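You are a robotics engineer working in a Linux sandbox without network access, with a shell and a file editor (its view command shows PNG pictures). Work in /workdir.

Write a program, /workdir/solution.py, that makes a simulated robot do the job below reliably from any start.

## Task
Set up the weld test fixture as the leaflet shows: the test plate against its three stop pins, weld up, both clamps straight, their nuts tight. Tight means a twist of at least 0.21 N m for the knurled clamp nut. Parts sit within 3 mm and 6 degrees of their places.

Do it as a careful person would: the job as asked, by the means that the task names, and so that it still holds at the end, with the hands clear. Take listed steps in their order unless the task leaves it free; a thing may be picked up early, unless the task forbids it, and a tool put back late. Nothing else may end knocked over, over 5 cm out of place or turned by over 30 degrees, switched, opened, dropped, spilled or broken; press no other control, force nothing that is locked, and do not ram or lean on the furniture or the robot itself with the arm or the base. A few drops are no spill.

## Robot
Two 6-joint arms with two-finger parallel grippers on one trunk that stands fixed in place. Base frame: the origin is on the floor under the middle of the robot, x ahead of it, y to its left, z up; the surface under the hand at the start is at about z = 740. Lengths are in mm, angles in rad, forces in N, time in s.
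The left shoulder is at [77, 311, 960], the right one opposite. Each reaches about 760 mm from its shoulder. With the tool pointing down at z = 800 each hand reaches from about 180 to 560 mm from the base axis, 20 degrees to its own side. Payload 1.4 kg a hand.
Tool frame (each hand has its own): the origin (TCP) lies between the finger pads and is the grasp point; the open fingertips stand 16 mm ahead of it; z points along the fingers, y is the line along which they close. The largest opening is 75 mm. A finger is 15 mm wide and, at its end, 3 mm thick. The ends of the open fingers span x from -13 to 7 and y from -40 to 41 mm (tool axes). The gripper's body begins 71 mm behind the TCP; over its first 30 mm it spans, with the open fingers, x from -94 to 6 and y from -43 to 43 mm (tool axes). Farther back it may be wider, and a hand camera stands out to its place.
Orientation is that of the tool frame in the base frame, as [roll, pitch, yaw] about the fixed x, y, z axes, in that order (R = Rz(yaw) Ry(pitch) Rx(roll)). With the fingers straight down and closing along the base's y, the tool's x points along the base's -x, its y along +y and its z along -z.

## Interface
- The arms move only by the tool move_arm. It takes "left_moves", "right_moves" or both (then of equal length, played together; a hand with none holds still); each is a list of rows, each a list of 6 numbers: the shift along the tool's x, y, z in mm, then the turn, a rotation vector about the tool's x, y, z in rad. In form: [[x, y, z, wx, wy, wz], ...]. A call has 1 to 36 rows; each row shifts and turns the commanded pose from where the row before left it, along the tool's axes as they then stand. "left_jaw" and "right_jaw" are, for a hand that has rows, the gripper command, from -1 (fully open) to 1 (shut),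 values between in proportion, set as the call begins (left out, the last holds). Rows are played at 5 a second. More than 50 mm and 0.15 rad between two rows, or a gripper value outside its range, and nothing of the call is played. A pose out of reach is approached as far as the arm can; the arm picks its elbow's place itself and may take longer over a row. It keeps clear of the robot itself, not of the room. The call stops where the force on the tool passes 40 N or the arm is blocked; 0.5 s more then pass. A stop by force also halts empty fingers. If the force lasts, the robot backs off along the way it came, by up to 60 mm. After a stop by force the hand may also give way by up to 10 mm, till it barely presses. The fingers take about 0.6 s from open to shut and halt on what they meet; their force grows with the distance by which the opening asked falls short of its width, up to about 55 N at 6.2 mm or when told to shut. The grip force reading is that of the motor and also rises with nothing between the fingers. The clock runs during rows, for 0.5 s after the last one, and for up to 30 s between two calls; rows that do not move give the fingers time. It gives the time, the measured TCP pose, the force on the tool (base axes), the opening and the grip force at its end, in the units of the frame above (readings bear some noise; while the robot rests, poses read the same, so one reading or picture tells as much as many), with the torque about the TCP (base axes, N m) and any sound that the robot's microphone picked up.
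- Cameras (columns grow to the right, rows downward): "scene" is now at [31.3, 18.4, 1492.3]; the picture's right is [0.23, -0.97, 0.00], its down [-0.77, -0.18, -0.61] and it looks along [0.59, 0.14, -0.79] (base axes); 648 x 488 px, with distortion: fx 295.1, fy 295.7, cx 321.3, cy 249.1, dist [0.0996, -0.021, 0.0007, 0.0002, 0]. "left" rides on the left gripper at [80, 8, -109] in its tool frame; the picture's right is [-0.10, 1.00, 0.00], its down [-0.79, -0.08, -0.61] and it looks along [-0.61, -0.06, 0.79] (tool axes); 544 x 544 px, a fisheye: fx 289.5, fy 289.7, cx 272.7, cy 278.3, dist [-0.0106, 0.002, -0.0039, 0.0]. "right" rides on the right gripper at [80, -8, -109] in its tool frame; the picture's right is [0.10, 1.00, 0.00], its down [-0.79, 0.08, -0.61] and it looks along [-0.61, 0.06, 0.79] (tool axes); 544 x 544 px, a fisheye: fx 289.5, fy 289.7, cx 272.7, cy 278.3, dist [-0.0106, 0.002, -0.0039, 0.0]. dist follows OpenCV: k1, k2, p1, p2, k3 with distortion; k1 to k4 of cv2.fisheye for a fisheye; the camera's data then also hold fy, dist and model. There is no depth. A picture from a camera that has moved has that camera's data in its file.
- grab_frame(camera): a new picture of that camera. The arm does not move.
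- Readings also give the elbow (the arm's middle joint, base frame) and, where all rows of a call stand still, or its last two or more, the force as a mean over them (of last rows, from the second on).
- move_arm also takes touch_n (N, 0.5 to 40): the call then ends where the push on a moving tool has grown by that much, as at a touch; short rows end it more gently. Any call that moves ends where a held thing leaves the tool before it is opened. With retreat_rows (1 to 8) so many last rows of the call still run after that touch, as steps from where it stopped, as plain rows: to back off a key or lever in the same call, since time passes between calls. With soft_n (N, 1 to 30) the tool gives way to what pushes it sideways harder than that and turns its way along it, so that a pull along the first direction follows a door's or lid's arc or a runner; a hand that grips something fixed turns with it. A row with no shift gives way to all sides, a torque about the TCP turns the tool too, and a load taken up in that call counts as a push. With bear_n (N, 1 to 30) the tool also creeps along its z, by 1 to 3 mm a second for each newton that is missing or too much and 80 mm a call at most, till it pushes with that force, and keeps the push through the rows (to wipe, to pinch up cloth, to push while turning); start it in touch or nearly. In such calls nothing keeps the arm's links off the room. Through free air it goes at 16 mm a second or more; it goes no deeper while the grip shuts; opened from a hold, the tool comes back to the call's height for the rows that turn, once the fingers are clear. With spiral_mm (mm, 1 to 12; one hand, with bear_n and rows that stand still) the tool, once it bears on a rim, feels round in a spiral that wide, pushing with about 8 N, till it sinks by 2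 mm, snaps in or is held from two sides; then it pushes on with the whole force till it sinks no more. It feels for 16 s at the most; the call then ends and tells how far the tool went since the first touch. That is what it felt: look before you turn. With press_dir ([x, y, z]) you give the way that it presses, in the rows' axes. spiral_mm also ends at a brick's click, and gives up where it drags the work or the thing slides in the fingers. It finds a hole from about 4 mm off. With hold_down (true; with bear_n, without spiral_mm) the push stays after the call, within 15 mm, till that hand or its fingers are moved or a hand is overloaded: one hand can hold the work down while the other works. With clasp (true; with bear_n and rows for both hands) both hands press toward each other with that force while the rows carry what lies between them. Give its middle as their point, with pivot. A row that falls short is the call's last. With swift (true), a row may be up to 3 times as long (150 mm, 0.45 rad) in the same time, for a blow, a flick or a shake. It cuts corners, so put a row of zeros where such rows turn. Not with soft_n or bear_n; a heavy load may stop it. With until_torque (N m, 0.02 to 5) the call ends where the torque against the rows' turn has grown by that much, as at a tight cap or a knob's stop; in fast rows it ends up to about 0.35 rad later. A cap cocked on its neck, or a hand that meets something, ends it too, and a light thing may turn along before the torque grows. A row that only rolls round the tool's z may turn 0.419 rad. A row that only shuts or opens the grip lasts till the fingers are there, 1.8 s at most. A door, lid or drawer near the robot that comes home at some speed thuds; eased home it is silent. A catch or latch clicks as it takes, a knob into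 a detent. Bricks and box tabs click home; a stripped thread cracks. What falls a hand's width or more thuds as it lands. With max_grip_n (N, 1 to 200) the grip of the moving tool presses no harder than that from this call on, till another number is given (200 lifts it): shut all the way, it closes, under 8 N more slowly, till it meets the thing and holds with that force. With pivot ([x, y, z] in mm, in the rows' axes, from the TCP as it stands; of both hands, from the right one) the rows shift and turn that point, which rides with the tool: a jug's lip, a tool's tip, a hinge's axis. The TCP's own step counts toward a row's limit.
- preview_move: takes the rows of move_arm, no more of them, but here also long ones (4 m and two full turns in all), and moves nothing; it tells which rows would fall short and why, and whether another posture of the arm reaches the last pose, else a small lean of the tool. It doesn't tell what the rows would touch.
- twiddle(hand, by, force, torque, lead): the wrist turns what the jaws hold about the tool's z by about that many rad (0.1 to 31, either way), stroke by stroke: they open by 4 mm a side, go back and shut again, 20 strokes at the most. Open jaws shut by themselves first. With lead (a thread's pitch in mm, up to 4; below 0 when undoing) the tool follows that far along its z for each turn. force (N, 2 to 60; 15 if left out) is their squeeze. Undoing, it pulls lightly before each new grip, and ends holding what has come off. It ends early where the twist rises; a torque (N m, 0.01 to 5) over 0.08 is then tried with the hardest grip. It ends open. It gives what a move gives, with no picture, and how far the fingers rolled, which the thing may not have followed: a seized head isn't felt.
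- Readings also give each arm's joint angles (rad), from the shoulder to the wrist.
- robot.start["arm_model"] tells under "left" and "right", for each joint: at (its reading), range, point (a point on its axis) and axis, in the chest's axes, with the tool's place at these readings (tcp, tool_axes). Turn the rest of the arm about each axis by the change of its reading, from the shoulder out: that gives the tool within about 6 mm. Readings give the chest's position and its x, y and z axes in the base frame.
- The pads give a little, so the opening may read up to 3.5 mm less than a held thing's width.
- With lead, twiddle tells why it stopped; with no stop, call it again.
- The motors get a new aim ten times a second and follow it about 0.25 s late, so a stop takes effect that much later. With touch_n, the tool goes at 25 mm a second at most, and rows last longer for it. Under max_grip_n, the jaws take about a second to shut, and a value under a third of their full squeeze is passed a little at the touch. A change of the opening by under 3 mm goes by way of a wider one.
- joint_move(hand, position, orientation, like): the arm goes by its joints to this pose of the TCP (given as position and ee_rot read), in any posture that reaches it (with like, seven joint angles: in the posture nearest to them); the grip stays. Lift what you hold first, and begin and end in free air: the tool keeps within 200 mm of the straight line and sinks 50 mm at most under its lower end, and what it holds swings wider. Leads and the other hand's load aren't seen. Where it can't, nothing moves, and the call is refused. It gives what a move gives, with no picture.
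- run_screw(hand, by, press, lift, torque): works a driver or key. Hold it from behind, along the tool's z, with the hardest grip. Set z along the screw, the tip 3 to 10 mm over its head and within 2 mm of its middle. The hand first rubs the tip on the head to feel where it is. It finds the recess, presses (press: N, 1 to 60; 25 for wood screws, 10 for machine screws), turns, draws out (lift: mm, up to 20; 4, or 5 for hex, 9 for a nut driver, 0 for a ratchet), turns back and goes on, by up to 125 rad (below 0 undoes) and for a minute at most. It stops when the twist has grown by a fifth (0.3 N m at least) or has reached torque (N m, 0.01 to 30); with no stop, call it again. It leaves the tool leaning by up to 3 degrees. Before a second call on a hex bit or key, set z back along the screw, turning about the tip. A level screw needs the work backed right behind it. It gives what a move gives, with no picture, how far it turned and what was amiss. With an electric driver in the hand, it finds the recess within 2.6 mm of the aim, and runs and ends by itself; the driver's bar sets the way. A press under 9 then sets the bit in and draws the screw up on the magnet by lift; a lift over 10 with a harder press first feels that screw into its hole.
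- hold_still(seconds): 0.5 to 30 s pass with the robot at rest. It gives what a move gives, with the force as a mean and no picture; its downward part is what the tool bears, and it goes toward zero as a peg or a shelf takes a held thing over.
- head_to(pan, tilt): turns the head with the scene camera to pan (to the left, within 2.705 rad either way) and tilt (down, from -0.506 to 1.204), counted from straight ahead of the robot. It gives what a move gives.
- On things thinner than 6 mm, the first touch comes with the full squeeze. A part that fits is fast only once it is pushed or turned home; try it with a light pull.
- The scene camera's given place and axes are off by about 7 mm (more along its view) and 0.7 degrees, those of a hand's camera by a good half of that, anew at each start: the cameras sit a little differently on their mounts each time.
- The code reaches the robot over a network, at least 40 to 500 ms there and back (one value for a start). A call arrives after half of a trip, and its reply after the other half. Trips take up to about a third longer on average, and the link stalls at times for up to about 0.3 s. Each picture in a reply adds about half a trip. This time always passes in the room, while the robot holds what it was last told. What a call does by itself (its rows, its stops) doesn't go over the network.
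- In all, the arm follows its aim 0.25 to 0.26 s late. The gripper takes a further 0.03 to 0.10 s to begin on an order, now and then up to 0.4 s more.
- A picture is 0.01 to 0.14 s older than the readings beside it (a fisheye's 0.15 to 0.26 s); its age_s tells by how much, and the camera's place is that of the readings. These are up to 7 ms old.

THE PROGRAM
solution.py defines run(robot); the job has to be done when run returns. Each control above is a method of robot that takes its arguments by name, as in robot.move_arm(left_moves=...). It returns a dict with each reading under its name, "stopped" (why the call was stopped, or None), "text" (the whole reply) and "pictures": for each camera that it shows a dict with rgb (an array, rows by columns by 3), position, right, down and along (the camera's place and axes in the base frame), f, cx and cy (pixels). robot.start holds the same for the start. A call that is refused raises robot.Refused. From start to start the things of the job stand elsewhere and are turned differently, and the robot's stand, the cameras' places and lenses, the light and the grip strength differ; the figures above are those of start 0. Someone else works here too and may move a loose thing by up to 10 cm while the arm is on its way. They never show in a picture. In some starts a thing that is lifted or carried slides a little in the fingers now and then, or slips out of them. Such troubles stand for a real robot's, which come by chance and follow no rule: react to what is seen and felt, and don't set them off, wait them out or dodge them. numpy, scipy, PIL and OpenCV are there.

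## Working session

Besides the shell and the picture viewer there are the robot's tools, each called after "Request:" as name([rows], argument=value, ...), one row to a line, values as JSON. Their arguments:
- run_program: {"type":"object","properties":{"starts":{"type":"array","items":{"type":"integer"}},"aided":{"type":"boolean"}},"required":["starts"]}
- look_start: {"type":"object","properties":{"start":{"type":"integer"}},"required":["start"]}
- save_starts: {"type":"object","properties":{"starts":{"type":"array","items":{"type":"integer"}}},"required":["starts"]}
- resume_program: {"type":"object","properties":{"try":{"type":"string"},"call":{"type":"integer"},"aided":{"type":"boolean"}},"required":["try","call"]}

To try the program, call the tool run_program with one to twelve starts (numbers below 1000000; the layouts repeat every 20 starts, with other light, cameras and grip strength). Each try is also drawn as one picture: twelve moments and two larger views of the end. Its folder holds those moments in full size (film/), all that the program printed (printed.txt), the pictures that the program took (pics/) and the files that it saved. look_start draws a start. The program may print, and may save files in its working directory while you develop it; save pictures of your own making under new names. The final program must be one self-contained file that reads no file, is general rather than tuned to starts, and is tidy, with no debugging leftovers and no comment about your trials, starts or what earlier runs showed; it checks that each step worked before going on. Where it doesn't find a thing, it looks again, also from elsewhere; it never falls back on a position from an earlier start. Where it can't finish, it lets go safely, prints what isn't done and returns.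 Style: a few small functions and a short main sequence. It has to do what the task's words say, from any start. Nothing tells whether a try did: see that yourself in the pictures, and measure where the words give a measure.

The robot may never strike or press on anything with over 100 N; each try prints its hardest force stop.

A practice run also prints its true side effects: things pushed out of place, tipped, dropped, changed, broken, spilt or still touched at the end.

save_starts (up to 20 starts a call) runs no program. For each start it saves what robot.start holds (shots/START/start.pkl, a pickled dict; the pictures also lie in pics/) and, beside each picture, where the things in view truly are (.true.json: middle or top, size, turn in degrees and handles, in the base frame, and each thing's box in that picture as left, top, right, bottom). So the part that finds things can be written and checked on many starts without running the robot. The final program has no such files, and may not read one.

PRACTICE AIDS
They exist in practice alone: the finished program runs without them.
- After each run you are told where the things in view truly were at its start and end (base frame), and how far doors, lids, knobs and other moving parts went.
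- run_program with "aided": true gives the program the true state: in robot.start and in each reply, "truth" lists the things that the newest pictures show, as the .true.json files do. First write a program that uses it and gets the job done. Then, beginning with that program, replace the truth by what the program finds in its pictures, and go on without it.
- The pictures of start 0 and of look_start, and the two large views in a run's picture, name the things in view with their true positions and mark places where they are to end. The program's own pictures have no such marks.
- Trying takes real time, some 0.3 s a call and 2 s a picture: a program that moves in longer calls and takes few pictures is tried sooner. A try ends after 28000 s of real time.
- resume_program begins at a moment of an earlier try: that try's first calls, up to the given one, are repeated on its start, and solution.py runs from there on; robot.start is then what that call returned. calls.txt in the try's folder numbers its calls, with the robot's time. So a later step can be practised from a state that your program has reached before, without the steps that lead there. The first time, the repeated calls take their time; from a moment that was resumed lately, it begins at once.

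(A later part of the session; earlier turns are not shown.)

```bash
cd /workdir && cat src/j_steps.py src/k_main.py src/ii_dislodging.py
```

```text
# ---------------------------------------------------------------- the leaflet's steps

TIGHT = .21


def turn_from(seat, part):
    return wrap(yaw_of(part.T) - yaw_of(seat), 2 * np.pi if part.kind == "clamp" else np.pi)


def set_round(cell, part, seat):
    """A peg goes into its hole, a washer over its stud, and a nut onto the start of the thread."""
    height = seat[2, 3] - cell.fixture.T[2, 3]
    rest = THREAD_TOP if part.kind == "nut" else height
    arm, goal = bring(cell, part, raised(seat, rest - height) @ YAWS)
    mate(cell, arm, goal, SHANK if part.kind in PEGS else STUD_TOP - rest)


def check_round(cell, part, seat):
    inspect(cell, part, [seat], 1., 2.)
    if norm(part.T[:3, 3] - seat[:3, 3]) > 2.8:
        raise Trouble(f"a {part.kind} is not seated")


def set_plate(cell, part, seat):
    """Lays the plate on its buttons a little short of the pins, leaning it as far as reach demands."""
    lean, turn, flip = grid(np.arange(0, 22, 3) * DEG, np.arange(-10, 11, 5) * DEG, (0, np.pi))
    goals = np.array([turned(flat(-4.5 - 30 * abs(t), -6 - 15 * abs(t), 14, np.pi / 2 + t + f), (0, -b, 0), (-18, 0, 14))
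                      for b, t, f in zip(lean, turn, flip)])
    arm, goal = bring(cell, part, cell.fixture.T @ goals, (lean / .15) ** 2 + (turn / .08) ** 2)
    #D note("  plate goal", tw(seat, goal))
    hover(cell, arm, goal, 13)
    steady(cell, arm, goal, 13)
    set_down(arm, goal)


def seat_plate(cell, part, seat):
    """Pushes the plate against the two pins behind it and the one at its left end."""
    guesses = [flat(*part.T[:2, 3], seat[2, 3], yaw_of(seat) + turn_from(seat, part))]
    for attempt in range(12):
        inspect(cell, part, guesses, 3.5)
        gaps = part.solids[0].distance(apply(inv(part.T) @ cell.fixture.T, at_height(HOLES["pin"], 20))) - WIDTH["pin"] / 2
        #D note("  gaps", gaps, tw(seat, part.T))
        if gaps.max() < (1.3 if part in cell.placed else .3) + .12 * attempt:
            return
        if gaps[:2].max() > gaps[2] or gaps[:2].min() > 2:
            along = np.clip(8 * (gaps[1] - gaps[0]), -20, 20)
            push(cell, part, (along + gaps[2], 25, 7), yaw_of(cell.fixture.T), np.interp(along, (-26, 26), gaps[:2]) + 2)
        else:
            push(cell, part, (-55, 17, 7), yaw_of(seat), gaps[2] + 2, slant=-.25)
        guesses = [seat, seat @ flat(-gaps[2]), part.T]
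    raise Trouble("the plate does not lie against its pins")


def set_clamp(cell, part, seat):
    turns = np.arange(-36, 37, 4) * DEG
    arm, goal = bring(cell, part, np.array([seat @ flat(yaw=t) for t in turns]), np.abs(turns) * 4)
    mate(cell, arm, goal, STUD_TOP - 26)


def straighten(cell, part, seat):
    """Turns a clamp about its stud by pushing on whichever end stands out to the front."""
    front, extra, turn, guesses = -np.sign(seat[0, 1]), 0., np.inf, [part.T]
    for attempt in range(9):
        inspect(cell, part, guesses + [seat], 4.)
        turn, before = turn_from(seat, part) - .7 * DEG, turn  # the nut will drag it a little clockwise
        #D note("  clamp", tw(seat, part.T))
        if abs(turn) < (2.2 + .2 * attempt + (part in cell.placed)) * DEG:
            return
        extra, lever = extra + .6 if turn / before > .6 else 0., -32 if turn * front < 0 else 16
        play = np.clip(1 + front * twist_between(seat, part.T)[1], 0, 2)
        push(cell, part, (lever, 11 * front, 8), yaw_of(seat) + turn / 2 - front * np.pi / 2, .9 * abs(lever * turn) + play + extra)
        guesses = [seat @ flat(yaw=turn * .6)]
    raise Trouble("a clamp is not straight")


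def around(nut_pose, heading, tilt):
    """Tool poses that have the nut's rim well between the pads."""
    return aimed(apply(nut_pose, (0, 0, 13)), heading, tilt) @ pose(p=(-1, 0, -8))


def plan_stroke(cell, nut, seat):
    """The arm, tilt and headings of the longest easy clockwise stroke around a nut."""
    tilts, headings, strokes = np.arange(25, 58, 4) * DEG, np.arange(147, -148, -7) * DEG, []
    for arm in cell.arms:
        for tilt, costs in zip(tilts, effort(cell, arm, around(seat, headings, tilts[:, None]), 44, cell.without(nut))):
            runs = itertools.groupby(range(len(headings)), lambda i: costs[i] < 3.5)
            strokes += [(arm, tilt, headings[list(run)]) for easy, run in runs if easy]
    if max((len(stroke[2]) for stroke in strokes), default=0) < 4:
        raise Trouble("a nut is out of reach")
    return max(strokes, key=lambda stroke: len(stroke[2]) - 10 * stroke[1])


def strokes(cell, nut, seat, way):
    """Turns a nut down (way 1) or up (way -1); after each stroke, yields the arm and the nut's height over its seat."""
    arm, tilt, headings = plan_stroke(cell, nut, seat)
    #D note("  strokes", way, arm.side, tilt / DEG, headings[[0, -1]] / DEG)
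    height, swept = nut.T[2, 3] - seat[2, 3], headings[::way]
    for stroke in range(int(14 * 2 * np.pi / np.ptp(headings))):
        nut.T, anew = raised(seat, height), stroke == 0 or arm.stopped
        if anew:
            cell.travel(arm, raised(around(nut.T, swept[-1], tilt), 25), 44)
            cell.park(arm.other)
            cell.look(arm)
        arm.move(*around(nut.T, swept[::-1], tilt), step=8 if anew else 16, opening=44, wait=2, free=False)
        if stroke % 3 == 0 and refit(cell, [cell.look(arm)], [nut], .4, 1.5):
            height = max(nut.T[2, 3] - seat[2, 3], 0)
        swept, squeeze = (headings[::way], 32) if height > .6 else (headings[::way][:11], 200)
        arc = around(raised(seat, height), swept, tilt)
        arm.move(arc[0], arc[0], *arc, step=16, opening=0, free=False, max_grip_n=squeeze)
        #D note("  stroke", stroke, "h %.1f" % height, tw(arc[-1], arm.T), arm.torque[2], arm.opening)
        height = max(height - way * PITCH * np.ptp(swept) / (2 * np.pi), 0)
        yield arm, height


def run_down(cell, nut, seat):
    """Turns the nut until it is down and has withstood more than the twist asked."""
    twists, firm = [.1] * 9, 0
    for arm, height in strokes(cell, nut, seat, 1):
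        twists.append(arm.torque[2])
        twist = twists[-1] - np.median(twists)  # less the joints' friction
        firm += (height < 1.2) * (3 if twist > 2 * TIGHT else twist > TIGHT or "force" in str(arm.stopped))
        if firm >= 3:
            break
    let_go(arm, 14)
    watch(cell, arm, nut)
    check_round(cell, nut, seat)
    if firm < 3:
        raise Trouble("a nut does not get tight")


def has_stayed(cell, part, seat):
    inspect(cell, part, [part.T], 4.)
    #D note("  after", part.kind, tw(seat, part.T))
    return abs(turn_from(seat, part)) < 4.8 * DEG and norm(part.T[:2, 3] - seat[:2, 3]) < 2.6


def tighten(cell, nut, seat):
    """Tightens a nut on a plate and a clamp that lie right; if it drags them out of place, slackens it again."""
    beneath = [(part, cell.fixture.T @ place, finish) for part, (kind, place, _, finish) in zip(cell.placed, STEPS)
               if kind == "plate" or (kind == "clamp" and norm(part.T[:2, 3] - seat[:2, 3]) < 20)]
    for part, place, finish in beneath:
        finish(cell, part, place)
    run_down(cell, nut, seat)
    if not all(has_stayed(cell, part, place) for part, place, _ in beneath):
        let_go(next(arm for arm, height in strokes(cell, nut, seat, -1) if height > 1), 14)
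        raise Trouble("a nut has dragged its clamp or the plate along")


# ---------------------------------------------------------------- getting over mishaps

def tumbles(part):
    """The ways in which a dropped part may lie on a level face."""
    def lying(x, y, span):
        return spun(resting(part, rot((x * DEG, y * DEG, 0))), span, 18)

    if part.kind in ROUND:
        return lying(0, 0, 2) + lying(0, 180, 2) + lying(0, 90, 360)
    span = 360 if part.kind == "clamp" else 180
    return lying(0, 0, span) + lying(90, 0, span) * (part.kind != "plate")


def is_there(cell, part):
    """Looks at where the part seems to be from two sides, and if it is there, learns how it lies."""
    points = patch_of(part.middle, .8 * part.solids[0].radius)
    first = look_closely(cell, points)
    quality = pin_down([first, look_closely(cell, points, first.eye)], cell.without(part), part, tumbles(part))
    if part.kind in ("clamp", "washer", "shield") and part.T[2, 2] < 0:
        part.T = turned(part.T, part.T[:3, 0] * np.pi, part.middle)  # these are the same either way up
    return quality > .43


def find_again(cell, part, seat):
    """Looks for a part where it was, at its seat, and then all over the bench, however it may have come to lie."""
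    views, refuted, last_seen, rest = [], [], part.T, part.T if part.last_rest is None else part.last_rest
    cell.things = cell.without(part)
    views.append(look_closely(cell, patch_of((*last_seen[:2, 3], BENCH_Z + BLOCK), 70)))
    for part.T in (rest, *(stances(seat) if part.kind == "shield" else [seat])):
        if norm(part.T[:2, 3] - last_seen[:2, 3]) < 25 and refit(cell, views, [part], 3., 2.) > .7:
            return cell.things.append(part)
    part.holder = None
    for view in itertools.chain(views, overviews(cell)):
        quality, T = Evidence(view, cell.things + refuted).find(part, tumbles(part))
        if quality > .05:
            part.T = T
            refuted.append(make(part.kind, T))
            if is_there(cell, part):
                #D note("  FOUND", part.T[:3, 3], part.T[:3, 2] * 100)
                return cell.things.append(part)
    part.T = last_seen
    raise Trouble(f"the {part.kind} is not to be found")


def is_at(seat, part):
    """Whether the part lies so near its seat that the second half of its step can bring it home."""
    across, above, lean = dict(plate=(15, 2.8, 3), nut=(3, 12, 8), shield=(10, 10, 9)).get(part.kind, (2.8, 2.8, 9))
    offset = part.T[:3, 3] - seat[:3, 3]
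    return part.T[2, 2] > np.cos(lean * DEG) and norm(offset[:2]) < across and -2.8 < offset[2] < above


def free_hands(cell, keep=None):
    for arm in cell.arms:
        if arm.held and arm.held.kind != keep:
            put_aside(cell, arm)
        elif not arm.held and arm.T[2, 3] < BENCH_Z + 110:
            let_go(arm)


def recover(cell, part, seat):
    """Gets the hands free and the places of things known again; tells whether the part is at its seat."""
    free_hands(cell, keep="shield")
    if cell.right.held:
        return False
    find_moved(cell, *([] if part.holder else [part]))
    find_again(cell, part, seat)
    return is_at(seat, part)


def do_step(cell, kind, place, put, finish):
    part, seat = next(b for b in cell.without(*cell.placed) if b.kind == kind), cell.fixture.T @ place
    #D note("STEP", kind, place[:3, 3])
    for attempt in range(ATTEMPTS):
        try:
            if not (attempt and recover(cell, part, seat)):
                put(cell, part, seat)
            finish(cell, part, seat)
            #D note("  RESULT", kind, tw(seat, part.T))
            return cell.placed.append(part)
        except (Trouble, cell.robot.Refused) as trouble:
            print(f"Trying again: {trouble}.")
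            #D note("TROUBLE", trouble, [f.name for f in _tb.extract_tb(trouble.__traceback__)])
    raise Trouble(f"the {kind} could not be set")


# ---------------------------------------------------------------- the job

ATTEMPTS = 7
#D ATTEMPTS = 5
STEPS = [*((kind, flat(*hole), set_round, check_round) for kind in PEGS for hole in HOLES[kind]),
         ("plate", flat(0, 0, 14, np.pi / 2), set_plate, seat_plate),
         *(("clamp", flat(0, side * STUD_Y, 26, -side * np.pi / 2), set_clamp, straighten) for side in (1, -1)),
         *(("washer", flat(0, side * STUD_Y, 38), set_round, check_round) for side in (1, -1)),
         *(("nut", flat(0, side * STUD_Y, 46), set_round, tighten) for side in (1, -1)),
         ("shield", flat(SLOT_X, 0, 0, np.pi / 2), set_shield, seat_shield)]


def assemble(cell):
    for step in STEPS:
        #D if any(step is done for done in STEPS[:len(cell.placed)]): continue
        do_step(cell, *step)
        #D checkpoint(cell, step[0])
    for stand, home in cell.displaced.items():
        turn_back(cell, stand, home)


def clear_hands(cell):
    for action in (free_hands, lambda c: c.park(c.right), lambda c: c.park(c.left)) * 2:
        with contextlib.suppress(Trouble, cell.robot.Refused):
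            action(cell)


def run(robot):
    #D cell = restore(robot, RESUME)[0] if RESUME else Cell(robot); """
    cell = Cell(robot)
    #D """
    try:
        #D if not RESUME: survey(cell); checkpoint(cell, "survey")
        #D """
        survey(cell)
        #D """
        assemble(cell)
        print("The fixture is set up.")
    except (Trouble, robot.Refused) as trouble:
        print(f"Stopped: {trouble}. Not done:", ", ".join(step[0] for step in STEPS[len(cell.placed):]) or "tidying up")
    clear_hands(cell)
# ---------------------------------------------------------------- parts that lie awkwardly

def rough_holds(cell, part, things):
    """Ways of getting the fingers around a part, squarely or not: minus the effort, arm, tool pose and opening."""
    is_round, radius = part.kind in ROUND, part.solids[0].radius
    axis, corners = part.T[:3, 2 * is_round], apply(part.T, np.vstack([s.points for s in part.solids]))
    for turn, setback in grid(np.arange(0, 360, 6) * DEG, (-.35, 0, .35) if is_round else (0, .25)).T:
        heading, skew = np.arctan2(axis[1], axis[0]) + turn, wrap(turn, np.pi / (1 + is_round)) * norm(axis[:2])
        frame = flat(*part.middle, heading) @ flat(-setback * radius)
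        local = apply(inv(frame), corners)
        between = local[np.abs(local[:, 0]) < np.abs(local[:, 0]).min() + 8]
        high, middle, width = between.max(0), (between.min(0) + between.max(0)) / 2, np.ptp(between[:, 1])
        if width < 71 and abs(skew) < .7 and abs(wrap(heading)) < 2.2:
            rise, tilt = grid((-1, max(high[2] - middle[2] - 6, 0)), np.arange(6, 61, 3) * DEG)
            tools, opening = pinching(apply(frame, middle * (0, 1, 1) + np.outer(rise, UP)), heading, tilt), min(width + 8, 75)
            for arm in cell.arms:
                cost = np.max([effort(cell, arm, tools, w, things) for w in (opening, min(width, WIDTH[part.kind]))], 0) + rise / 4
                yield -cost.min() - (skew / .25) ** 2 - 3 * abs(setback), arm, tools[cost.argmin()], opening


def sliding(part, point, way):
    """The poses, mm by mm, of a part when a fingertip that does not slip moves one of its points."""
    T, solid = part.T, part.solids[0]
    while True:
        lever = np.cross(UP, T[:3, :3] @ (point - solid.middle))
        T = shifted(turned(T, UP * (lever @ way) / (.3 * solid.radius ** 2 + lever @ lever), apply(T, point)), way)
        yield T


def shoves(cell, part):
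    """Pushes that the part has room to follow: the effort of gripping it afterwards, its pose then, and the push."""
    things, outline = cell.without(part), part.outline()
    bottom, room = apply(part.T, outline)[:, 2].min(), min(gap(apply(part.T, outline), things), 0) - 1.5
    for bearing, aside in grid(np.arange(0, 360, 15) * DEG, (0,) if part.kind in ROUND else (-.7, 0, .7)).T:
        frame = flat(*part.middle, bearing) @ flat(-100, aside * part.solids[0].radius)
        way, start = frame[:3, 0], frame[:3, 3]
        depths = [cast(start + s * frame[:3, 1], way[None], [part])[0][0] for s in (-2, 2)]
        if np.isfinite(sum(depths)) and np.ptp(depths) < 4:
            point = apply(inv(part.T), (start + min(depths) * way) * (1, 1, 0) + (bottom + 10) * UP)
            for distance, T in zip((12, 24, 36, 48), itertools.islice(sliding(part, point, way), 11, None, 12)):
                if gap(apply(T, outline), things) < room:
                    break
                yield taking(cell, part, T)[1].min() + distance / 12, T, (point, bearing, distance)


def shove(cell, part, to_beat):
    """Pushes the part to where it is easier to grip, if there is such a push."""
    fingers_as = range(-180, 180, 12), range(24, 55, 6)
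    offers = sorted(shoves(cell, part), key=lambda offer: offer[0])[:30]
    merit, T, stroke = best_of([(-np.inf, None, None)] + [
        (-np.sqrt(min(after, 1e4)) - plan_push(cell, part, *stroke, *fingers_as)[0] / 3, T, stroke) for after, T, stroke in offers])
    #D note("  shove", merit, stroke, T is not None and tw(part.T, T))
    if merit ** 2 >= to_beat:
        return False
    push(cell, part, *stroke, *fingers_as)
    part.T = T
    return True


def dislodge(cell, part):
    """Gets a part that no hand can grip well to a better place; tells whether it has moved the part."""
    square = taking(cell, part, part.T)[1].min()
    if square < 8 or part.holder:
        return False
    ease, arm, tool, opening = best_of(rough_holds(cell, part, cell.without(part)))
    #D note("  dislodge square %.1f rough %.1f" % (square, -ease), arm.side, ht(tool), opening)
    least = min(square, -ease)
    if least < 14 or not shove(cell, part, least):
        if square < 3 - ease or -ease > 2 * HARD:
            return False
        grip(cell, arm, part, inv(part.T) @ tool, opening, (8, opening - 5))
        lift(arm, 30)
        put_aside(cell, arm)
    if not is_there(cell, part):
        raise Lost(part)
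    return True
```

```bash
cd /workdir && cat src/b_models.py src/e_finding.py src/g_survey.py
```

```text
# ---------------------------------------------------------------- shapes of things

COLOURS = dict(  # of level and of upright faces
    bench=((80, 96, 83), (80, 96, 83)), base=((90, 90, 90), (49, 55, 51)), hole=((32, 32, 32), (32, 32, 32)),
    label=((150, 147, 140), (150, 147, 140)), black=((47, 46, 45), (25, 26, 25)), slot=((12, 12, 12), (12, 12, 12)),
    steel=((100, 101, 100), (50, 58, 52)), stud=((75, 75, 75), (82, 83, 84)), wood=((155, 145, 131), (80, 82, 72)),
    bore=((70, 65, 57), (70, 65, 57)), brass=((110, 85, 38), (80, 61, 26)), blue=((56, 86, 131), (29, 44, 64)),
    rust=((99, 76, 64), (36, 31, 25)), red=((134, 50, 45), (60, 23, 19)), redbore=((45, 12, 9), (45, 12, 9)),
    weld=((78, 72, 70), (66, 60, 58)), yellow=((160, 132, 42), (104, 85, 28)), paper=((150, 150, 146), (150, 150, 146)),
    hand=((45, 45, 45), (28, 29, 28)))
PAINT = {name: 2 * i for i, name in enumerate(COLOURS)}
PALETTE = np.array(list(COLOURS.values()), float).reshape(-1, 3)


def circle(radius, x=0., y=0., sides=20):
    angles = np.arange(sides) * 2 * np.pi / sides
    return np.c_[np.cos(angles), np.sin(angles)] * radius / np.sqrt(np.cos(np.pi / sides)) + (x, y)


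def rectangle(x0, x1, y0, y1):
    return np.array([(x0, y0), (x1, y0), (x1, y1), (x0, y1)], float)


def at_height(outline, z):
    return np.c_[outline, np.full(len(outline), float(z))]


def along_edges(starts, ends, spacing):
    """Points spread along line segments, with their directions and segment numbers."""
    counts = np.maximum(np.round(norm(ends - starts) / spacing), 1).astype(int)
    which = np.repeat(np.arange(len(starts)), counts)
    share = np.concatenate([(np.arange(n) + .5) / n for n in counts])[:, None]
    return starts[which] + share * (ends - starts)[which], unit(ends - starts)[which], which


class Solid:
    """A convex solid spanned over rings of corners."""

    def __init__(self, rings, paint):
        rings, self.paint = np.array(rings, float), PAINT[paint]
        ahead, k = np.roll(rings, -1, 1), rings.shape[1]
        self.corners = rings.reshape(-1, 3)
        self.middle = (self.corners.min(0) + self.corners.max(0)) / 2
        self.radius = norm(self.corners - self.middle).max()
        low, high, low2, high2 = (a.reshape(-1, 3) for a in (rings[:-1], rings[1:], ahead[:-1], ahead[1:]))
        anchors = np.r_[(low + high + low2 + high2) / 4, rings[[0, -1], 0]]
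        normals = unit(np.r_[np.cross(high2 - low, high - low2),
                             [np.cross(r[1] - r[0], r[2] - r[1]) for r in rings[[0, -1]]]])
        self.normals = normals * np.sign(np.sum(normals * (anchors - self.corners.mean(0)), 1))[:, None]
        self.offsets = np.sum(self.normals * anchors, 1)
        sides, n = np.arange(len(low)), len(low)
        faces = np.r_[np.c_[np.r_[[n] * k, sides], np.r_[sides, [n + 1] * k]], np.c_[sides, sides // k * k + (sides - 1) % k]]
        self.points, self.directions, edge = along_edges(np.r_[self.corners, low], np.r_[ahead.reshape(-1, 3), high],
                                                         np.clip(self.radius / 12, 2., 6.))
        self.faces = faces[edge]
        self.sharp = (self.faces.max(1) >= n) | (k < 10)

    def edges(self, eye):
        """Points and directions of the outline and of the creases seen from the eye."""
        facing = (self.normals @ eye > self.offsets)[self.faces].sum(1)
        seen = (facing == 1) | ((facing == 2) & self.sharp)
        return self.points[seen], self.directions[seen]

    def hit(self, eye, rays, up, grow):
        """Distance at which each ray enters the solid, and the paint there."""
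        depth, paint, to_middle = np.full(len(rays), np.inf), np.full(len(rays), self.paint), self.middle - eye
        near = to_middle @ to_middle - (rays @ to_middle) ** 2 < (self.radius + 2 * grow) ** 2
        slope = rays[near] @ self.normals.T + 1e-12
        reach = (self.offsets + grow - self.normals @ eye) / slope
        entries = np.where(slope < 0, reach, -np.inf)
        enter, leave = entries.max(1), np.where(slope > 0, reach, np.inf).min(1)
        depth[near] = np.where((enter < leave) & (enter > 0), enter, np.inf)
        paint[near] += self.normals[entries.argmax(1)] @ up < .8
        return depth, paint

    def distance(self, points):
        return (points @ self.normals.T - self.offsets).max(-1)


def prism(outline, z0, z1, paint):
    return Solid([at_height(outline, z0), at_height(outline, z1)], paint)


def lathe(profile, paint, y=0., sides=20):
    return Solid([at_height(circle(radius, 0, y, sides), z) for radius, z in profile], paint)


def peg(radius, height, paint):
    return [lathe([(radius, 0), (radius, height - .7), (radius - .7, height)], paint),
            lathe([(3.8, -SHANK), (4.6, .8 - SHANK), (4.6, 0)], paint, sides=12)], []


def patch(outline, z, paint):
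    """A hole or label, drawn as a film on a level face."""
    film = prism(outline, z - .02, z + .02, paint)
    film.sharp[:] = False
    return film


class Body:
    """A thing made of solids and patches, with its pose T in the base frame."""

    def __init__(self, kind, solids, patches=(), T=None):
        self.kind, self.solids, self.patches, self.T = kind, list(solids), list(patches), T
        self.holder = None  # the rack or stand that it sits in
        self.last_rest = None  # where it was picked up

    @property
    def middle(self):
        return apply(self.T, self.solids[0].middle)

    def outline(self):
        return np.vstack([s.points[::len(s.points) // 25 + 1] for s in self.solids])

    def edges(self, eye):
        local = apply(inv(self.T), eye)
        points, directions = zip(*(s.edges(local) for s in self.solids + self.patches))
        return apply(self.T, np.vstack(points)), np.vstack(directions) @ self.T[:3, :3].T


def gap(points, things):
    return min(solid.distance(apply(inv(body.T), points)).min() for body in things for solid in body.solids)


BENCH_Z = 740.
BLOCK = 22.  # height of the fixture's base and of both racks; their frames lie in their top faces
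SHANK = 12.
PEGS = ("button", "pin", "post")
ROUND = (*PEGS, "washer", "nut")
WIDTH = dict(button=18., pin=14., post=18., plate=50., clamp=22., washer=22.3, nut=32., shield=3.)
HOLES = dict(button=[(-9, -40), (12, 0), (-9, 40)], pin=[(32.3, -26), (32.3, 26), (-19, 62.3)],
             post=[(0, -106), (0, 106)])
STUD_Y, STUD_TOP = 78., 66.
THREAD_TOP, PITCH = 54.6, 1.5  # where a nut's underside is when its thread takes
SLOT_X, RAIL_TOP = 70.6, 13.
RACK_HOLES = [(x, y) for y in (-25, 25) for x in (-63, -21, 21, 63)]


def bore(z, paint, radius=5.1, x=0., y=0.):
    return patch(circle(radius, x, y, 12), z, paint)


SHAPES = dict(
    fixture=([prism(rectangle(-70, 90, -130, 130), -21.6, 0, "base"),
              prism(rectangle(61.45, 79.6, -83.7, 83.7), 0, RAIL_TOP, "black"),
              *(lathe([(4.95, 0), (4.95, STUD_TOP - 1), (4, STUD_TOP)], "stud", y, 12) for y in (-STUD_Y, STUD_Y))],
             [*(bore(0, "hole", 5.05, *hole) for holes in HOLES.values() for hole in holes),
              patch(rectangle(-62, -47.85, -55.1, 55.1), .62, "label"),
              patch(rectangle(SLOT_X - 1.9, SLOT_X + 1.9, -75.5, 75.5), RAIL_TOP, "slot")]),
    rack=([prism(rectangle(-85, 85, -47, 47), -BLOCK, 0, "wood")], [bore(0, "bore", 5.1, *h) for h in RACK_HOLES]),
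    stand=([prism(rectangle(-86, 86, -22, 22), -BLOCK, 0, "wood")], []),
    plate=([prism(rectangle(-55, 55, -25, 25), 0, 12, "rust"),
            Solid([at_height(rectangle(-5.5, 5.5, -25, 25), 12), at_height(rectangle(-2, 2, -23, 23), 15)], "weld")], []),
    clamp=([prism([(-37.6, -10.9), (18, -10.9), (34.7, -5.2), (34.7, 5.2), (18, 10.9), (-37.6, 10.9)], 0, 12, "red")],
           [bore(z, "redbore", 5.5) for z in (0, 12)]),
    washer=([prism(circle(11.15), 0, 8, "steel")], [bore(z, "hole", 5.7) for z in (0, 8)]),
    nut=([lathe([(15.4, 6), (16.2, 6.8), (16.2, 19.2), (15.4, 20)], "black"), lathe([(9.3, 0), (10, .7), (10, 6)], "black")],
         [bore(z, "slot", 5.4) for z in (0, 20)]),
    shield=([prism(rectangle(-75, 75, -1.5, 1.5), 0, 75, "yellow")], [patch(rectangle(-75, 75, -1.5, 1.5), RAIL_TOP + .3, "yellow")]),
    leaflet=([Solid([at_height(rectangle(x, x + 2, -210, 210), z) for x, z in ((0, 0), (140, 265))], "paper")], []),
    trunk=([prism(rectangle(-200, 180, -460, 460), 800, 895, "hand")], []),
    button=peg(9, 14, "black"), pin=peg(7, 23, "brass"), post=peg(9, 26, "blue"))


def make(kind, T=None):
    return Body(kind, *SHAPES[kind], T)


FINGER = [(15.4, -3.6, 0., 2.65), (-1.1, -19.1, 0., 5.7), (-30., -51.7, 2.85, 19.7), (-56., -85., 3., 34.)]
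PINCH = np.array([5., 0., 14.])  # between the finger corners that lie lowest when the tool leans forward


def fingers(opening, tip_paint="hand"):
    solids = []
    for side in (1, -1):
        rings = [at_height(rectangle(x, 6.5, side * (opening / 2 + inner), side * (opening / 2 + outer)), z)
                 for z, x, inner, outer in FINGER]
        solids += [Solid([a, b], paint) for a, b, paint in zip(rings, rings[1:], (tip_paint, tip_paint, "hand"))]
    return solids


def beam(start, end, half):
    across = unit(np.cross(end - start, (.01, .02, 1)))
    ring = rectangle(-half, half, -half, half) @ np.array([across, np.cross(unit(end - start), across)])
    return Solid([start + ring, end + ring], "hand")


# ---------------------------------------------------------------- finding things

def in_work_area(points):
    return (np.abs(points[..., 0] - 530) < 290) & (np.abs(points[..., 1]) < 520) & (points[..., 2] < BENCH_Z + 75)


def surface_points(view, rays, depth):
    return view.eye + rays * np.minimum(depth, (BENCH_Z - view.eye[2]) / np.minimum(rays[:, 2], -1e-3))[:, None]


class Evidence:
    """For each paint, how much better it explains each pixel than the known scene does."""

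    def __init__(self, view, scene, grounds=("bench", "base", "hole", "label", "black", "wood", "bore", "rust", "weld", "red")):
        self.view, self.scene, self.stride = view, [*scene, *view.hands], 2 if view.fisheye else 1
        rgb = (cv2.GaussianBlur(view.rgb, (3, 3), 0) if view.fisheye else view.rgb)[::self.stride, ::self.stride]
        shape = rgb.shape[:2]
        pixels = np.stack(np.mgrid[:shape[0], :shape[1]][::-1], -1).reshape(-1, 2) * self.stride
        rays = view.rays(pixels)
        depth, paint = cast(view.eye, rays, self.scene)
        points = surface_points(view, rays, depth)
        usable = view.shows(pixels) & (paint < PAINT["hand"])
        area = usable & in_work_area(points) & np.isin(paint - paint % 2, [PAINT[name] for name in grounds])
        self.rays, self.points = rays.reshape(*shape, 3), points.reshape(*shape, 3)
        self.depth, self.usable, self.area, paint = (a.reshape(shape) for a in (depth, usable, area, paint))
        bare = self.area & (paint == PAINT["bench"])
        self.logs = np.log(rgb * PALETTE[PAINT["bench"]] / (np.median(rgb[bare], 0) + 1 if bare.any() else 80) + 8)
        self.known = np.maximum(self.likelihood(PAINT["bench"]), -.5)
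        for p in np.unique(paint):
            near = cv2.dilate((paint == p).astype(np.uint8), np.ones((3, 3))) > 0
            self.known[near] = np.maximum(self.known[near], self.likelihood(p, near))
        self.maps = {}

    def likelihood(self, paint, where=slice(None)):
        usual = np.log(PALETTE[paint] + 8)
        miss = self.logs[where] - usual
        light = miss.mean(-1)
        tint = .028 + .8 / np.exp(usual.mean()) + .14 * norm(usual - usual.mean()) * (paint != PAINT["bench"])
        shade = np.where(light < 0, .7 if paint == PAINT["bench"] else .45, .42 if paint % 2 else .33)
        return -.5 * (light / shade) ** 2 - 4 * np.log1p((norm(miss - light[..., None]) / tint) ** 2 / 8) - 2 * np.log(tint)

    def gain(self, paint):
        if paint not in self.maps:
            self.maps[paint] = (np.tanh((self.likelihood(paint) - self.known) / 3) * self.usable).astype(np.float32)
        return self.maps[paint]

    def match(self, body, slack):
        """Best total and mean gain of the body's picture within some mm of its pose, and that pose."""
        middle, pixels = body.middle, self.view.project(apply(body.T, np.vstack([s.corners for s in body.solids])))
        pad = int(slack * self.view.focal[0] / max(norm(middle - self.view.eye), 100) / self.stride) + 1
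        (x0, y0), (x1, y1) = np.clip(np.array([pixels.min(0), pixels.max(0) + 3]) / self.stride, 0, self.depth.shape[::-1]).astype(int)
        if x1 <= x0 or y1 <= y0:
            return 0., 0., body.T
        depth, paint = (a.reshape(y1 - y0, -1) for a in cast(self.view.eye, self.rays[y0:y1, x0:x1].reshape(-1, 3), [body]))
        seen = (depth < self.depth[y0:y1, x0:x1] + slack) & self.usable[y0:y1, x0:x1]
        total = -1e-4 * norm(np.mgrid[-pad:pad + 1, -pad:pad + 1].T)
        for p in np.unique(paint[seen]):
            total += cv2.matchTemplate(np.pad(self.gain(p), pad)[y0:y1 + 2 * pad, x0:x1 + 2 * pad],
                                       (seen & (paint == p)).astype(np.float32), cv2.TM_CCORR)
        shift = (np.array(np.unravel_index(total.argmax(), total.shape))[::-1] - pad) * self.stride
        ray = self.view.rays(self.view.project(middle) + shift)
        found = self.view.eye + ray * (middle[2] - self.view.eye[2]) / min(ray[2], -.05)
        return total.max(), total.max() / max(seen.sum(), .6 * np.isfinite(depth).sum(), 1), shifted(body.T, (found - middle) * (1, 1, 0))

    def spots(self, body, count):
        """Places on the grounds where the body's main colour gathers."""
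        solid = body.solids[0]
        scale = self.view.focal[0] / np.median(norm(self.points[self.area] - self.view.eye)) / self.stride
        heat = np.maximum(self.gain(solid.paint), self.gain(solid.paint + 1)).clip(0) * self.area
        size = max(.35 * solid.radius * scale, 1.2)
        heat = cv2.GaussianBlur(heat, (0, 0), size) - cv2.GaussianBlur(np.maximum(heat, .6 * (self.known < 3)), (0, 0), 3 * size)
        for _ in range(count):
            y, x = np.unravel_index(heat.argmax(), heat.shape)
            if heat[y, x] > .04:
                yield self.points[y, x]
            cv2.circle(heat, (int(x), int(y)), int(3 * size) + 1, 0., -1)

    def find(self, body, rests):
        """Looks for the body, in any of some resting poses, all over the picture; gives the best quality and pose."""
        results, before = [(0., None)], body.T
        for spot in self.spots(body, 7):
            matches, ray = [], unit(spot - self.view.eye)
            for rest in rests:
                middle = apply(rest, body.solids[0].middle)
                body.T = shifted(rest, spot + (ray * middle[2] / ray[2] - middle) * (1, 1, 0))
                matches.append(self.match(body, 4 + .5 * body.solids[0].radius))
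            body.T = best_of(matches)[2]
            _, gain, body.T = self.match(body, 4)
            if gain > best_of(results)[0]:
                fit = Fit([self.view], [body], self.scene, np.array([3, 3, 0, 0, 0, .08]), frame=pose(p=body.T[:3, 3]))
                if fit.count > 4 and in_work_area(body.T[:3, 3]) and gap(body.middle, self.scene) > 1:
                    results.append((self.match(body, 1)[1] * fit.share, body.T))
        body.T = before
        #D note("  find", body.kind, [("%.2f" % q, T[:2, 3].round()) for q, T in results[1:]])
        return best_of(results)


def meeting_point(eyes, points):
    """Where the lines of sight from some eyes through some points come nearest to each other."""
    across = [np.eye(3) - .998 * np.outer(ray, ray) for ray in unit(np.subtract(points, eyes))]
    return np.linalg.solve(sum(across), sum(a @ p for a, p in zip(across, points)))


def pin_down(views, scene, body, rests):
    """Finds how a body lies or leans near its present place, from two views; gives the quality of the match."""
    evidence, random = [Evidence(view, scene) for view in views], np.random.default_rng(0)
    solid, start, may_sink = body.solids[0], body.middle, 14 if body.kind == "shield" else 2

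    def tried(R, point, slack):
        body.T = pose(R, point - R @ solid.middle)
        totals, _, poses = zip(*(e.match(body, slack) for e in evidence))
        point = meeting_point([view.eye for view in views], [apply(T, solid.middle) for T in poses])
        outline = (solid.points[::3] - solid.middle) @ R.T + point
        room = min(outline[:, 2].min() - BENCH_Z + 2, gap(outline, scene) + may_sink)
        return sum(totals) / (1 + (max(-room, room - 16, 0) / (5 + 2 * slack)) ** 2), R, point

    def refined(R, point, boldness):
        for turn, slack in ((.4, 9), (.25, 5), (.15, 3), (.15, 3), (.08, 2), (.04, 1)):
            turns = [np.zeros(3), *random.normal(size=(14 * boldness, 3)) * turn]
            merit, R, point = best_of(tried(rot(t) @ R, point, slack) for t in turns)
        body.T = pose(R, point - R @ solid.middle)
        for spread in (2.5, 1.2):
            fit = Fit(views, [body], scene, np.repeat([spread, .7 * spread / solid.radius], 3), frame=pose(p=point))
        quality = (fit.count > 12) * fit.share * (.5 + np.mean([e.match(body, 1)[1] for e in evidence]))
        return merit * fit.share * (1 - .08 * boldness), quality, body.T

    seeds = sorted((tried(rest[:3, :3], start, 10 + .4 * solid.radius) for rest in rests), key=lambda seed: -seed[0])
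    _, quality, body.T = best_of(refined(R, point, boldness) for _, R, point in seeds[:6] for boldness in (0, 1))
    #D note("  pin down", body.kind, "%.2f" % quality, body.middle, body.T[:3, 2] * 100)
    return quality


# ---------------------------------------------------------------- the survey

def spun(rest, span, step=10):
    return [flat(yaw=a * DEG) @ rest for a in range(-span // 2, span // 2, step)]


RESTS = dict(fixture=spun(flat(z=BLOCK), 80), shield=spun(flat(z=8), 180), rack=spun(flat(z=BLOCK), 180),
             plate=spun(flat(), 180), clamp=spun(flat(), 360), nut=[flat()], washer=[flat()])
QUALITY = dict(fixture=.3, plate=.3, clamp=.3, shield=.17, rack=.17, nut=.15, washer=.15)


def overviews(cell):
    """Pictures of the bench from the head, then from the hands."""
    for arm in cell.arms:
        cell.park(arm)
    for pan in (0, -.3, .3):
        yield cell.scene_picture(pan)
    for stand in [b for b in cell.things if b.kind == "stand"]:
        for aside in (30, -30):
            yield look_closely(cell, patch_of(stand.T[:3, 3] + (55, aside, -BLOCK), 25))
    for y, x in itertools.product((-260, 0, 260), (400, 620)) if cell.calibrated else ():
        yield look_closely(cell, patch_of((x, y, BENCH_Z), 130))


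def together(cell, body):
    """The body and, if it is a holder or sits in one, all else that moves with it; the holder comes last."""
    holder = body.holder or body
    return [b for b in cell.things if b.holder is holder] + [holder]


def find_leaflet(view, fixture):
    """The leaflet leans behind the fixture, where its white margin stands out most from all around it."""
    board, light = make("leaflet"), cv2.GaussianBlur(np.log(view.rgb.min(-1) + 20), (3, 3), 0)
    corners, middle = board.solids[0].corners[[0, 3, 7, 4]], board.solids[0].middle
    rim = along_edges(corners, np.roll(corners, -1, 0), 20)[0] - middle
    poses = fixture.T @ np.array([flat(x, y, -BLOCK, yaw * DEG)
                                  for x, y, yaw in itertools.product(range(100, 270, 6), range(-180, 181, 6), range(-9, 10, 3))])
    inside, outside = (cv2.remap(light, view.project(np.einsum("nij,pj->npi", poses[:, :3, :3], middle + rim * size)
                                                     + poses[:, None, :3, 3]).astype(np.float32), None, cv2.INTER_LINEAR)
                       for size in (.96, 1.04))
    board.T = poses[np.tanh(2 * (inside - outside)).sum(1).argmax()]
    #D note("  leaflet", tw(fixture.T, board.T))
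    return board


def enter(cell, view, body):
    """Enters a newly found thing among the known ones, and with it what stands behind, under or in it."""
    cell.things.append(body)
    if body.kind == "fixture":
        cell.things.append(find_leaflet(view, body))
    if body.kind == "shield":
        body.holder = make("stand", raised(body.T, 14))
        cell.things.append(body.holder)
    if body.kind == "rack":
        evidence = Evidence(view, cell.things)
        for hole in RACK_HOLES:
            pegs = [make(kind, body.T @ flat(*hole)) for kind in PEGS]
            cell.things.append(max(pegs, key=lambda peg: evidence.match(peg, 2)[1]))
            cell.things[-1].holder = body


def relocate(cell, body, T):
    """Gives a known thing, and all that moves with it, a new place."""
    members = together(cell, body)
    turn = wrap(yaw_of(T) - yaw_of(body.T), np.pi if len(members) > 1 else 2 * np.pi)
    motion = flat(*T[:3, 3], turn) @ pose(p=-body.T[:3, 3])
    #D note("  MOVED", body.kind, tw(body.T, motion @ body.T))
    for member in members:
        member.T = motion @ member.T


def locate(cell, bodies):
    """Finds things that stand on the bench, from as many viewpoints as it takes."""
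    for view in overviews(cell):
        for body in list(bodies):
            unknown = [member for b in bodies for member in together(cell, b)]
            quality, T = Evidence(view, cell.without(*unknown), grounds=["bench"]).find(body, RESTS[body.kind])
            if quality < QUALITY[body.kind]:
                continue
            bodies.remove(body)
            if body in cell.things:
                relocate(cell, body, T)
            else:
                body.T = T
                enter(cell, view, body)
        if not bodies:
            return
    raise Trouble("not found: " + ", ".join(body.kind for body in bodies))


def survey(cell):
    locate(cell, [cell.fixture])
    for arm in cell.arms:
        cell.find_mount(arm)
        cell.calibrate(arm)
        cell.park(arm)
    cell.calibrated = True
    locate(cell, [make(kind) for kind in ("shield", "rack", "plate", "clamp", "clamp", "nut", "nut", "washer", "washer")])


def find_moved(cell, *ignored):
    """Looks over the bench, and finds those loose things anew that have left their places."""
    loose = [b for b in cell.without(cell.fixture, *cell.placed, *ignored) if b.kind in RESTS]
    evidence = Evidence(next(overviews(cell)), cell.without(*(m for b in loose for m in together(cell, b))))
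    #D note("  presence", [(b.kind, "%.2f" % evidence.match(b, 6)[1]) for b in loose])
    gone = [b for b in loose if evidence.match(b, 6)[1] < 1.4 * QUALITY[b.kind]]
    if gone:
        with contextlib.suppress(Trouble):  # each is looked for more closely when its turn comes
            locate(cell, gone)
```

```bash
cd /workdir && cat tmp/r1.py; ls runs | tail -22; ls runs/026_start134; cat runs/026_start134/printed.txt; grep -n "force" runs/026_start134/calls.txt | head; ls dev tmp | head -120
```

```text
import sys; sys.path.insert(0,'/workdir/dev')
from replay import *
R=records(rundir(sys.argv[1])); i=-1; s=sys.argv[4]
for n,k,r in R:
    i+=1+(r.get('extra',0) if isinstance(r,dict) else 0)
    if int(sys.argv[2])<=i<=int(sys.argv[3]) and s+'_position' in r: print(i,n[:4],[(len(b) if isinstance(b,list) else b) for a,b in k.items()],r['time'], r[s+'_position'],r[s+'_joint angles'],r[s+'_ft_force'],r['stopped'] or '',[l[:200] for l in r['text'].split('\n') if 'reach' in l or 'slow' in l or 'longer' in l])
025_start121
025_start123
025_start124
026_start125
026_start126
026_start127
026_start128
026_start129
026_start130
026_start131
026_start132
026_start133
026_start134
026_start135
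026_start142
027_start134
028_start134
029_start134
030_start134
031_start134
032_start134
033_start134
calls.txt
film
film.png
pics
printed.txt
solution.py
Trying again: the plate is not where it was.
Trying again: the left arm was stopped on its way.
Trying again: the plate is not where it was.
Trying again: the plate is not to be found.
Trying again: the plate is not where it was.
Trying again: the plate is not where it was.
Trying again: the plate is not where it was.
Stopped: the plate could not be set. Not done: plate, clamp, clamp, washer, washer, nut, nut, shield
dev:
arm0.py
base.py
cases.py
drop.py
ds.py
env.py
fake.py
fp.py
harvest.py
harvest2.py
harvest3.py
head.py
mont.py
pics.py
replay.py
rp2.py
shield_only.py
sight.py
sub.py

tmp:
a.png
b.png
ba.pkl
ba.py
board.py
burst.py
cal.pkl
calls.py
case.log
cases
cmd.py
col.py
d1.py
d2.py
d3.py
d4.py
d5.py
ds
e1.py
e10.py
e2.py
e3.py
e4.py
e5.py
e6.py
e7.py
e8.py
e9.py
el.py
exp1.py
exp2.py
exp_play.py
fake.log
fake.out
fing.py
fing2.py
fp
fx.py
g.py
h1.txt
h2.txt
h3a.out
harvest.log
kin.py
looks.py
looks_006_start0.pkl
looks_006_start2.pkl
looks_006_start9.pkl
m1.py
m2.py
mk.py
o1
o1.txt
o2
o2.txt
op.py
osc.pkl
osc.py
p1.py
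pal.py
parts.py
play.py
play2.py
play3.py
play4.py
poses.pkl
r1.py
reach.py
reach2.py
refine.py
replay.log
rr.py
rs.sh
s1.py
s1_new.txt
s1_old.txt
s2.py
s2a.out
s2b.out
s3.py
s4.py
s5.py
s6.py
sight
t1.py
t2.py
t3.py
t4.py
t5.py
t6.py
t7.py
t8.py
tfind.py
tlost.py
track.py
ts.py
tsurvey.py
v1.py
```

```bash
cd /workdir && for r in 028 029 030 031 032 033; do echo == $r; head -c 1800 runs/${r}_start134/printed.txt; done; cat runs/033_start134/solution.py | head -60; sed -n 318,372p runs/026_start134/calls.txt | cut -c1-220
```

```text
== 028
{'stopped': None, 'left_position': [647.1, 229.8, 744.9], 'left_ee_rot': [-2.984, 0.828, 2.148], 'left_ft_force': [-4.4, -0.6, 0.8], 'left_mean force': [0.54, 0.56, 1.74], 'left_ft_torque': [0.01, -0.17, 0.04], 'left_grip_width': 49.5, 'left_grasp_force': 50.4, 'left_joint angles': [-0.037, 1.496, 0.0, 0.401, 0.899, 0.791, -0.956], 'left_elbow': [343.0, 310.1, 979.9]}
== 029
{'stopped': None, 'left_position': [632.4, 230.8, 747.7], 'left_ee_rot': [-2.909, 0.772, 2.21], 'left_ft_force': [8.6, 0.5, -9.7], 'left_ft_torque': [-0.05, 0.24, -0.03], 'left_grip_width': 49.5, 'left_grasp_force': 49.7, 'left_joint angles': [-0.035, 1.497, 0.0, 0.367, 1.004, 0.81, -0.951], 'left_elbow': [342.8, 309.8, 979.2]}
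== 030
{'stopped': 'stopped in row 21 (left hand): the force on the tool passed its limit at 45 N (the readings are from after the stop); the commanded pose is now the measured one', 'left_position': [636.5, 86.2, 859.7], 'left_ee_rot': [2.723, 0.55, 1.436], 'left_ft_force': [-15.0, 5.9, -8.1], 'left_ft_torque': [0.07, -0.3, -0.01], 'left_grip_width': 49.5, 'left_grasp_force': 49.7, 'left_joint angles': [0.307, 1.054, 0.0, 0.819, 0.714, 1.159, -1.161], 'left_elbow': [297.8, 224.8, 1090.2]}
== 031
time: 619.0
left_position: [636.5, 86.2, 859.7]
left_ee_rot: [2.723, 0.55, 1.436]
left_ft_force: [-15.0, 5.9, -8.1]
left_ft_torque: [0.07, -0.3, -0.01]
left_grip_width: 49.5
left_grasp_force: 49.7
left_joint angles: [0.307, 1.054, 0.0, 0.819, 0.714, 1.159, -1.161]
left_elbow: [297.8, 224.8, 1090.2]
right_position: [252.6, -456.9, 983.3]
right_ee_rot: [3.096, -0.005, -3.091]
right_ft_force: [0.5, 0.8, 0.1]
right_ft_torque: [0.01, -0.02, -0.02]
right_grip_width: 74.5
right_grasp_force: 0.2
right_joint angles: [-0.599, 0.07, 0.0, 1.742, 1.363, 1.538, -0.649]
right_elbow: [92.1, -322.0, 1223.1]
le
[616.  213.2 903.8]
[[618.8, 89.9, 848.1], [-9.6, 3.2, -5.1], [0.16, 0.2, -0.03], [0.305, 1.059, 0.0, 0.82, 0.789, 1.145, -1.15], 49.5]
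[606.1 213.  897. ]
[[626.5, 81.8, 855.1], [-8.9, 1.7, -6.1], [0.18, 0.11, 0.03], [0.309, 1.059, 0.0, 0.813, 0.749, 1.122, -1.15], 49.5]
[610.8 209.3 898.6]
[[626.6, 81.7, 855.3], [-7.6, 2.2, -5.8], [0.2, 0.14, 0.03], [0.309, 1.059, 0.0, 0.813, 0.749, 1.121, -1.15], 49.5]
== 032
None [616.  213.2 903.8] 0.205 None
None [613.9 214.1 902.3] 0.205 None
None [606.8 216.5 899. ] 0.203 None
None [604.7 217.3 897.8] 0.204 None
None [602.8 217.8 896.8] 0.204 None
None [601.4 218.7 896.7] 0.205 None
None [599.6 219.1 895.4] 0.205 None
None [598.3 219.4 894.8] 0.229 None
None [598.7 219.3 895.2] 0.206 None
None [604.8 214.1 896.8] 0.217 None
None [608.7 210.8 897.3] 0.217 None
None [609.5 210.  897.1] 0.227 None
None [609.5 210.  896.8] 0.218 None
None [609.7 209.8 897.3] 0.218 None
None [610.7 209.5 898.4] 0.219 None
None [610.7 209.5 898.4] 0.219 None
None [610.7 209.5 898.4] 0.22 None
None [610.7 209.5 898.4] 0.22 None
None [610.7 209.5 898.4] 0.211 None
None [610.7 209.4 898.4] 0.211 None
None [610.7 209.4 898.4] 0.212 None
None [610.7 209.4 898.5] 0.212 None
None [610.7 209.4 898.5] 0.212 None
None [610.7 209.4 898.5] 0.203 None
None [610.8 209.4 898.5] 0.203 None
None [610.8 209.4 898.5] 0.204 None
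None [610.8 209.4 898.5] 0.204 None
None [610.8 209.4 898.5] 0.205 None
None [610.8 209.4 898.5] 0.225 None
None [610.8 209.4 898.5] 0.216 None
None [610.8 209.4 898.5] 0.226 None
None [610.8 209.4 898.5] 0.226 None
None [610.8 209.4 898.6] 0.227 None
None [610.8 209.4 898.6] 0.217 None
None [610.8 209.4 898.6] 0.228 None
None [610.8 209.4 898.6] 0.205 None
== 033
[[620.7, 187.2, 861.4], [0.3, 0.8, -5.0], [0.047, 1.237, 0.0, 0.443, 1.143, 0.824, -0.981]] None []
     ["{'name': 'welded test plate', 'centre': [587.0, 175.0, 839.0], 'size': [110.0, 50.0, 15.0], 'yaw': -68.0, 'til"]
[[632.0, 122.3, 870.2], [-5.3, 2.8, -2.7], [0.178, 1.134, 0.0, 0.63, 0.908, 0.901, -1.035]] None []
     ["{'name': 'welded test plate', 'centre': [586.0, 120.0, 814.0], 'size': [110.0, 50.0, 15.0], 'yaw': -75.0, 'til"]
[[617.1, 83.6, 859.6], [1.2, 19.8, -7.4], [0.286, 1.094, 0.0, 0.717, 0.873, 1.035, -1.15]] None []
     ["{'name': 'welded test plate', 'centre': [595.0, 88.0, 818.0], 'size': [110.0, 50.0, 15.0], 'yaw': -80.0, 'tilt"]
[[602.6, 96.9, 832.9], [-12.1, 3.7, -8.6], [0.302, 1.073, 0.0, 0.826, 0.859, 1.138, -1.176]] stopped in row 3 (left hand): the force on the tool passed its limit at 40 N (the readings are from after the stop); the commanded pose is now the measured one []
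     ["{'name': 'welded test plate', 'centre': [595.0, 89.0, 816.0], 'size': [110.0, 50.0, 15.0], 'yaw': -80.0, 'tilt"]
[[598.5, 97.2, 833.9], [-8.6, 4.0, -6.5], [0.298, 1.073, 0.0, 0.82, 0.88, 1.124, -1.169]] None []
     ["{'name': 'welded test plate', 'centre': [598.0, 86.0, 824.0], 'size': [110.0, 50.0, 15.0], 'yaw': -80.0, 'tilt"]

ROWS=[[-16.2, -5.0, -16.7, 0.0002, 0.0001, -0.0002], [-16.2, -5.0, -16.7, 0.0001, 0.0, -0.0], [-16.2, -4.9, -16.7, -0.0, 0.0001, -0.0001], [-16.3, -5.0, -16.8, 0.0, -0.0, -0.0], [-17.1, -12.1, 2.9, 0.0198, 0.0015, 0.0327], [-8.3, -8.7, 10.2, 0.0177, 0.0011, 0.0309], [-8.4, -8.6, 10.2, 0.0177, 0.0007, 0.0308], [-8.5, -8.6, 10.1, 0.0177, 0.0004, 0.0308], [-8.6, -8.5, 10.1, 0.0178, 0.0002, 0.0309], [-8.7, -8.4, 10.1, 0.0177, -0.0002, 0.0308], [-8.9, -8.4, 10.1, 0.0178, -0.0004, 0.0307], [-8.9, -8.4, 10.1, 0.0177, -0.0007, 0.0308], [-9.1, -8.2, 10.0, 0.0177, -0.001, 0.0308], [-9.1, -8.3, 10.0, 0.0178, -0.0013, 0.0307], [-9.2, -8.1, 10.0, 0.0177, -0.0016, 0.0307], [-9.4, -8.1, 10.0, 0.0177, -0.0019, 0.0307], [-9.4, -8.0, 9.9, 0.0177, -0.0022, 0.0307], [-1.2, -8.7, 17.5, 0.0176, -0.0024, 0.0306], [17.7, -0.8, 14.0, -0.002, 0.0002, -0.0019], [16.7, -1.7, 15.0, 0.0001, 0.0001, -0.0001], [5.5, -0.5, 4.9, -0.0, -0.0, 0.0], [2.9, -0.3, 2.6, -0.0, 0.0, -0.0], [0.0, 0.0, 0.0, 0.0, 0.0, 0.0]]
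def show(robot,r):
    print([r.get("left_" + k) for k in ("position", "ft_force", "joint angles")], r["stopped"], [l for l in r["text"].split("\n") if "reach" in l])
    g=robot.grab_frame(camera="left")
    print("    ", [str(t)[:110] for t in g.get("truth",[]) if "plate" in str(t)])
def run(robot):
    for a,b in ((0,7),(7,12),(12,17),(17,23)):
        show(robot,robot.move_arm(left_moves=ROWS[a:b]))
    show(robot,robot.hold_still(seconds=2))
318 486.3 s grab_frame
319 486.5 s grab_frame
320 488.4 s move_arm
321 489.7 s move_arm
322 491.1 s move_arm
323 492.8 s move_arm
324 493.9 s hold_still
325 493.9 s grab_frame
326 494.2 s grab_frame
327 497.7 s move_arm
328 501.1 s move_arm
329 502.2 s hold_still
330 503.3 s hold_still
331 503.3 s grab_frame
332 505.1 s move_arm
333 506.1 s hold_still
334 506.2 s grab_frame
335 508.1 s move_arm
336 508.8 s move_arm
337 510.2 s move_arm
338 511.8 s move_arm
339 514.9 s move_arm
340 517.2 s move_arm
341 520.7 s move_arm
342 521.7 s hold_still
343 521.8 s grab_frame
344 522.0 s grab_frame
345 523.5 s move_arm
346 524.5 s hold_still
347 525.6 s hold_still
348 525.6 s grab_frame
349 525.9 s grab_frame
350 527.7 s move_arm
351 529.1 s move_arm
352 530.4 s move_arm
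353 532.0 s move_arm
354 533.1 s hold_still
355 534.1 s hold_still
356 534.2 s grab_frame
357 534.4 s grab_frame
358 541.0 s move_arm
359 544.5 s move_arm
360 545.6 s hold_still
361 546.6 s hold_still
362 547.7 s hold_still
363 547.7 s grab_frame
364 550.0 s move_arm
365 551.0 s hold_still
366 552.1 s hold_still
367 553.1 s hold_still
368 553.2 s grab_frame
369 554.6 s move_arm
370 556.0 s move_arm
371 563.8 s move_arm
372 565.2 s move_arm
```

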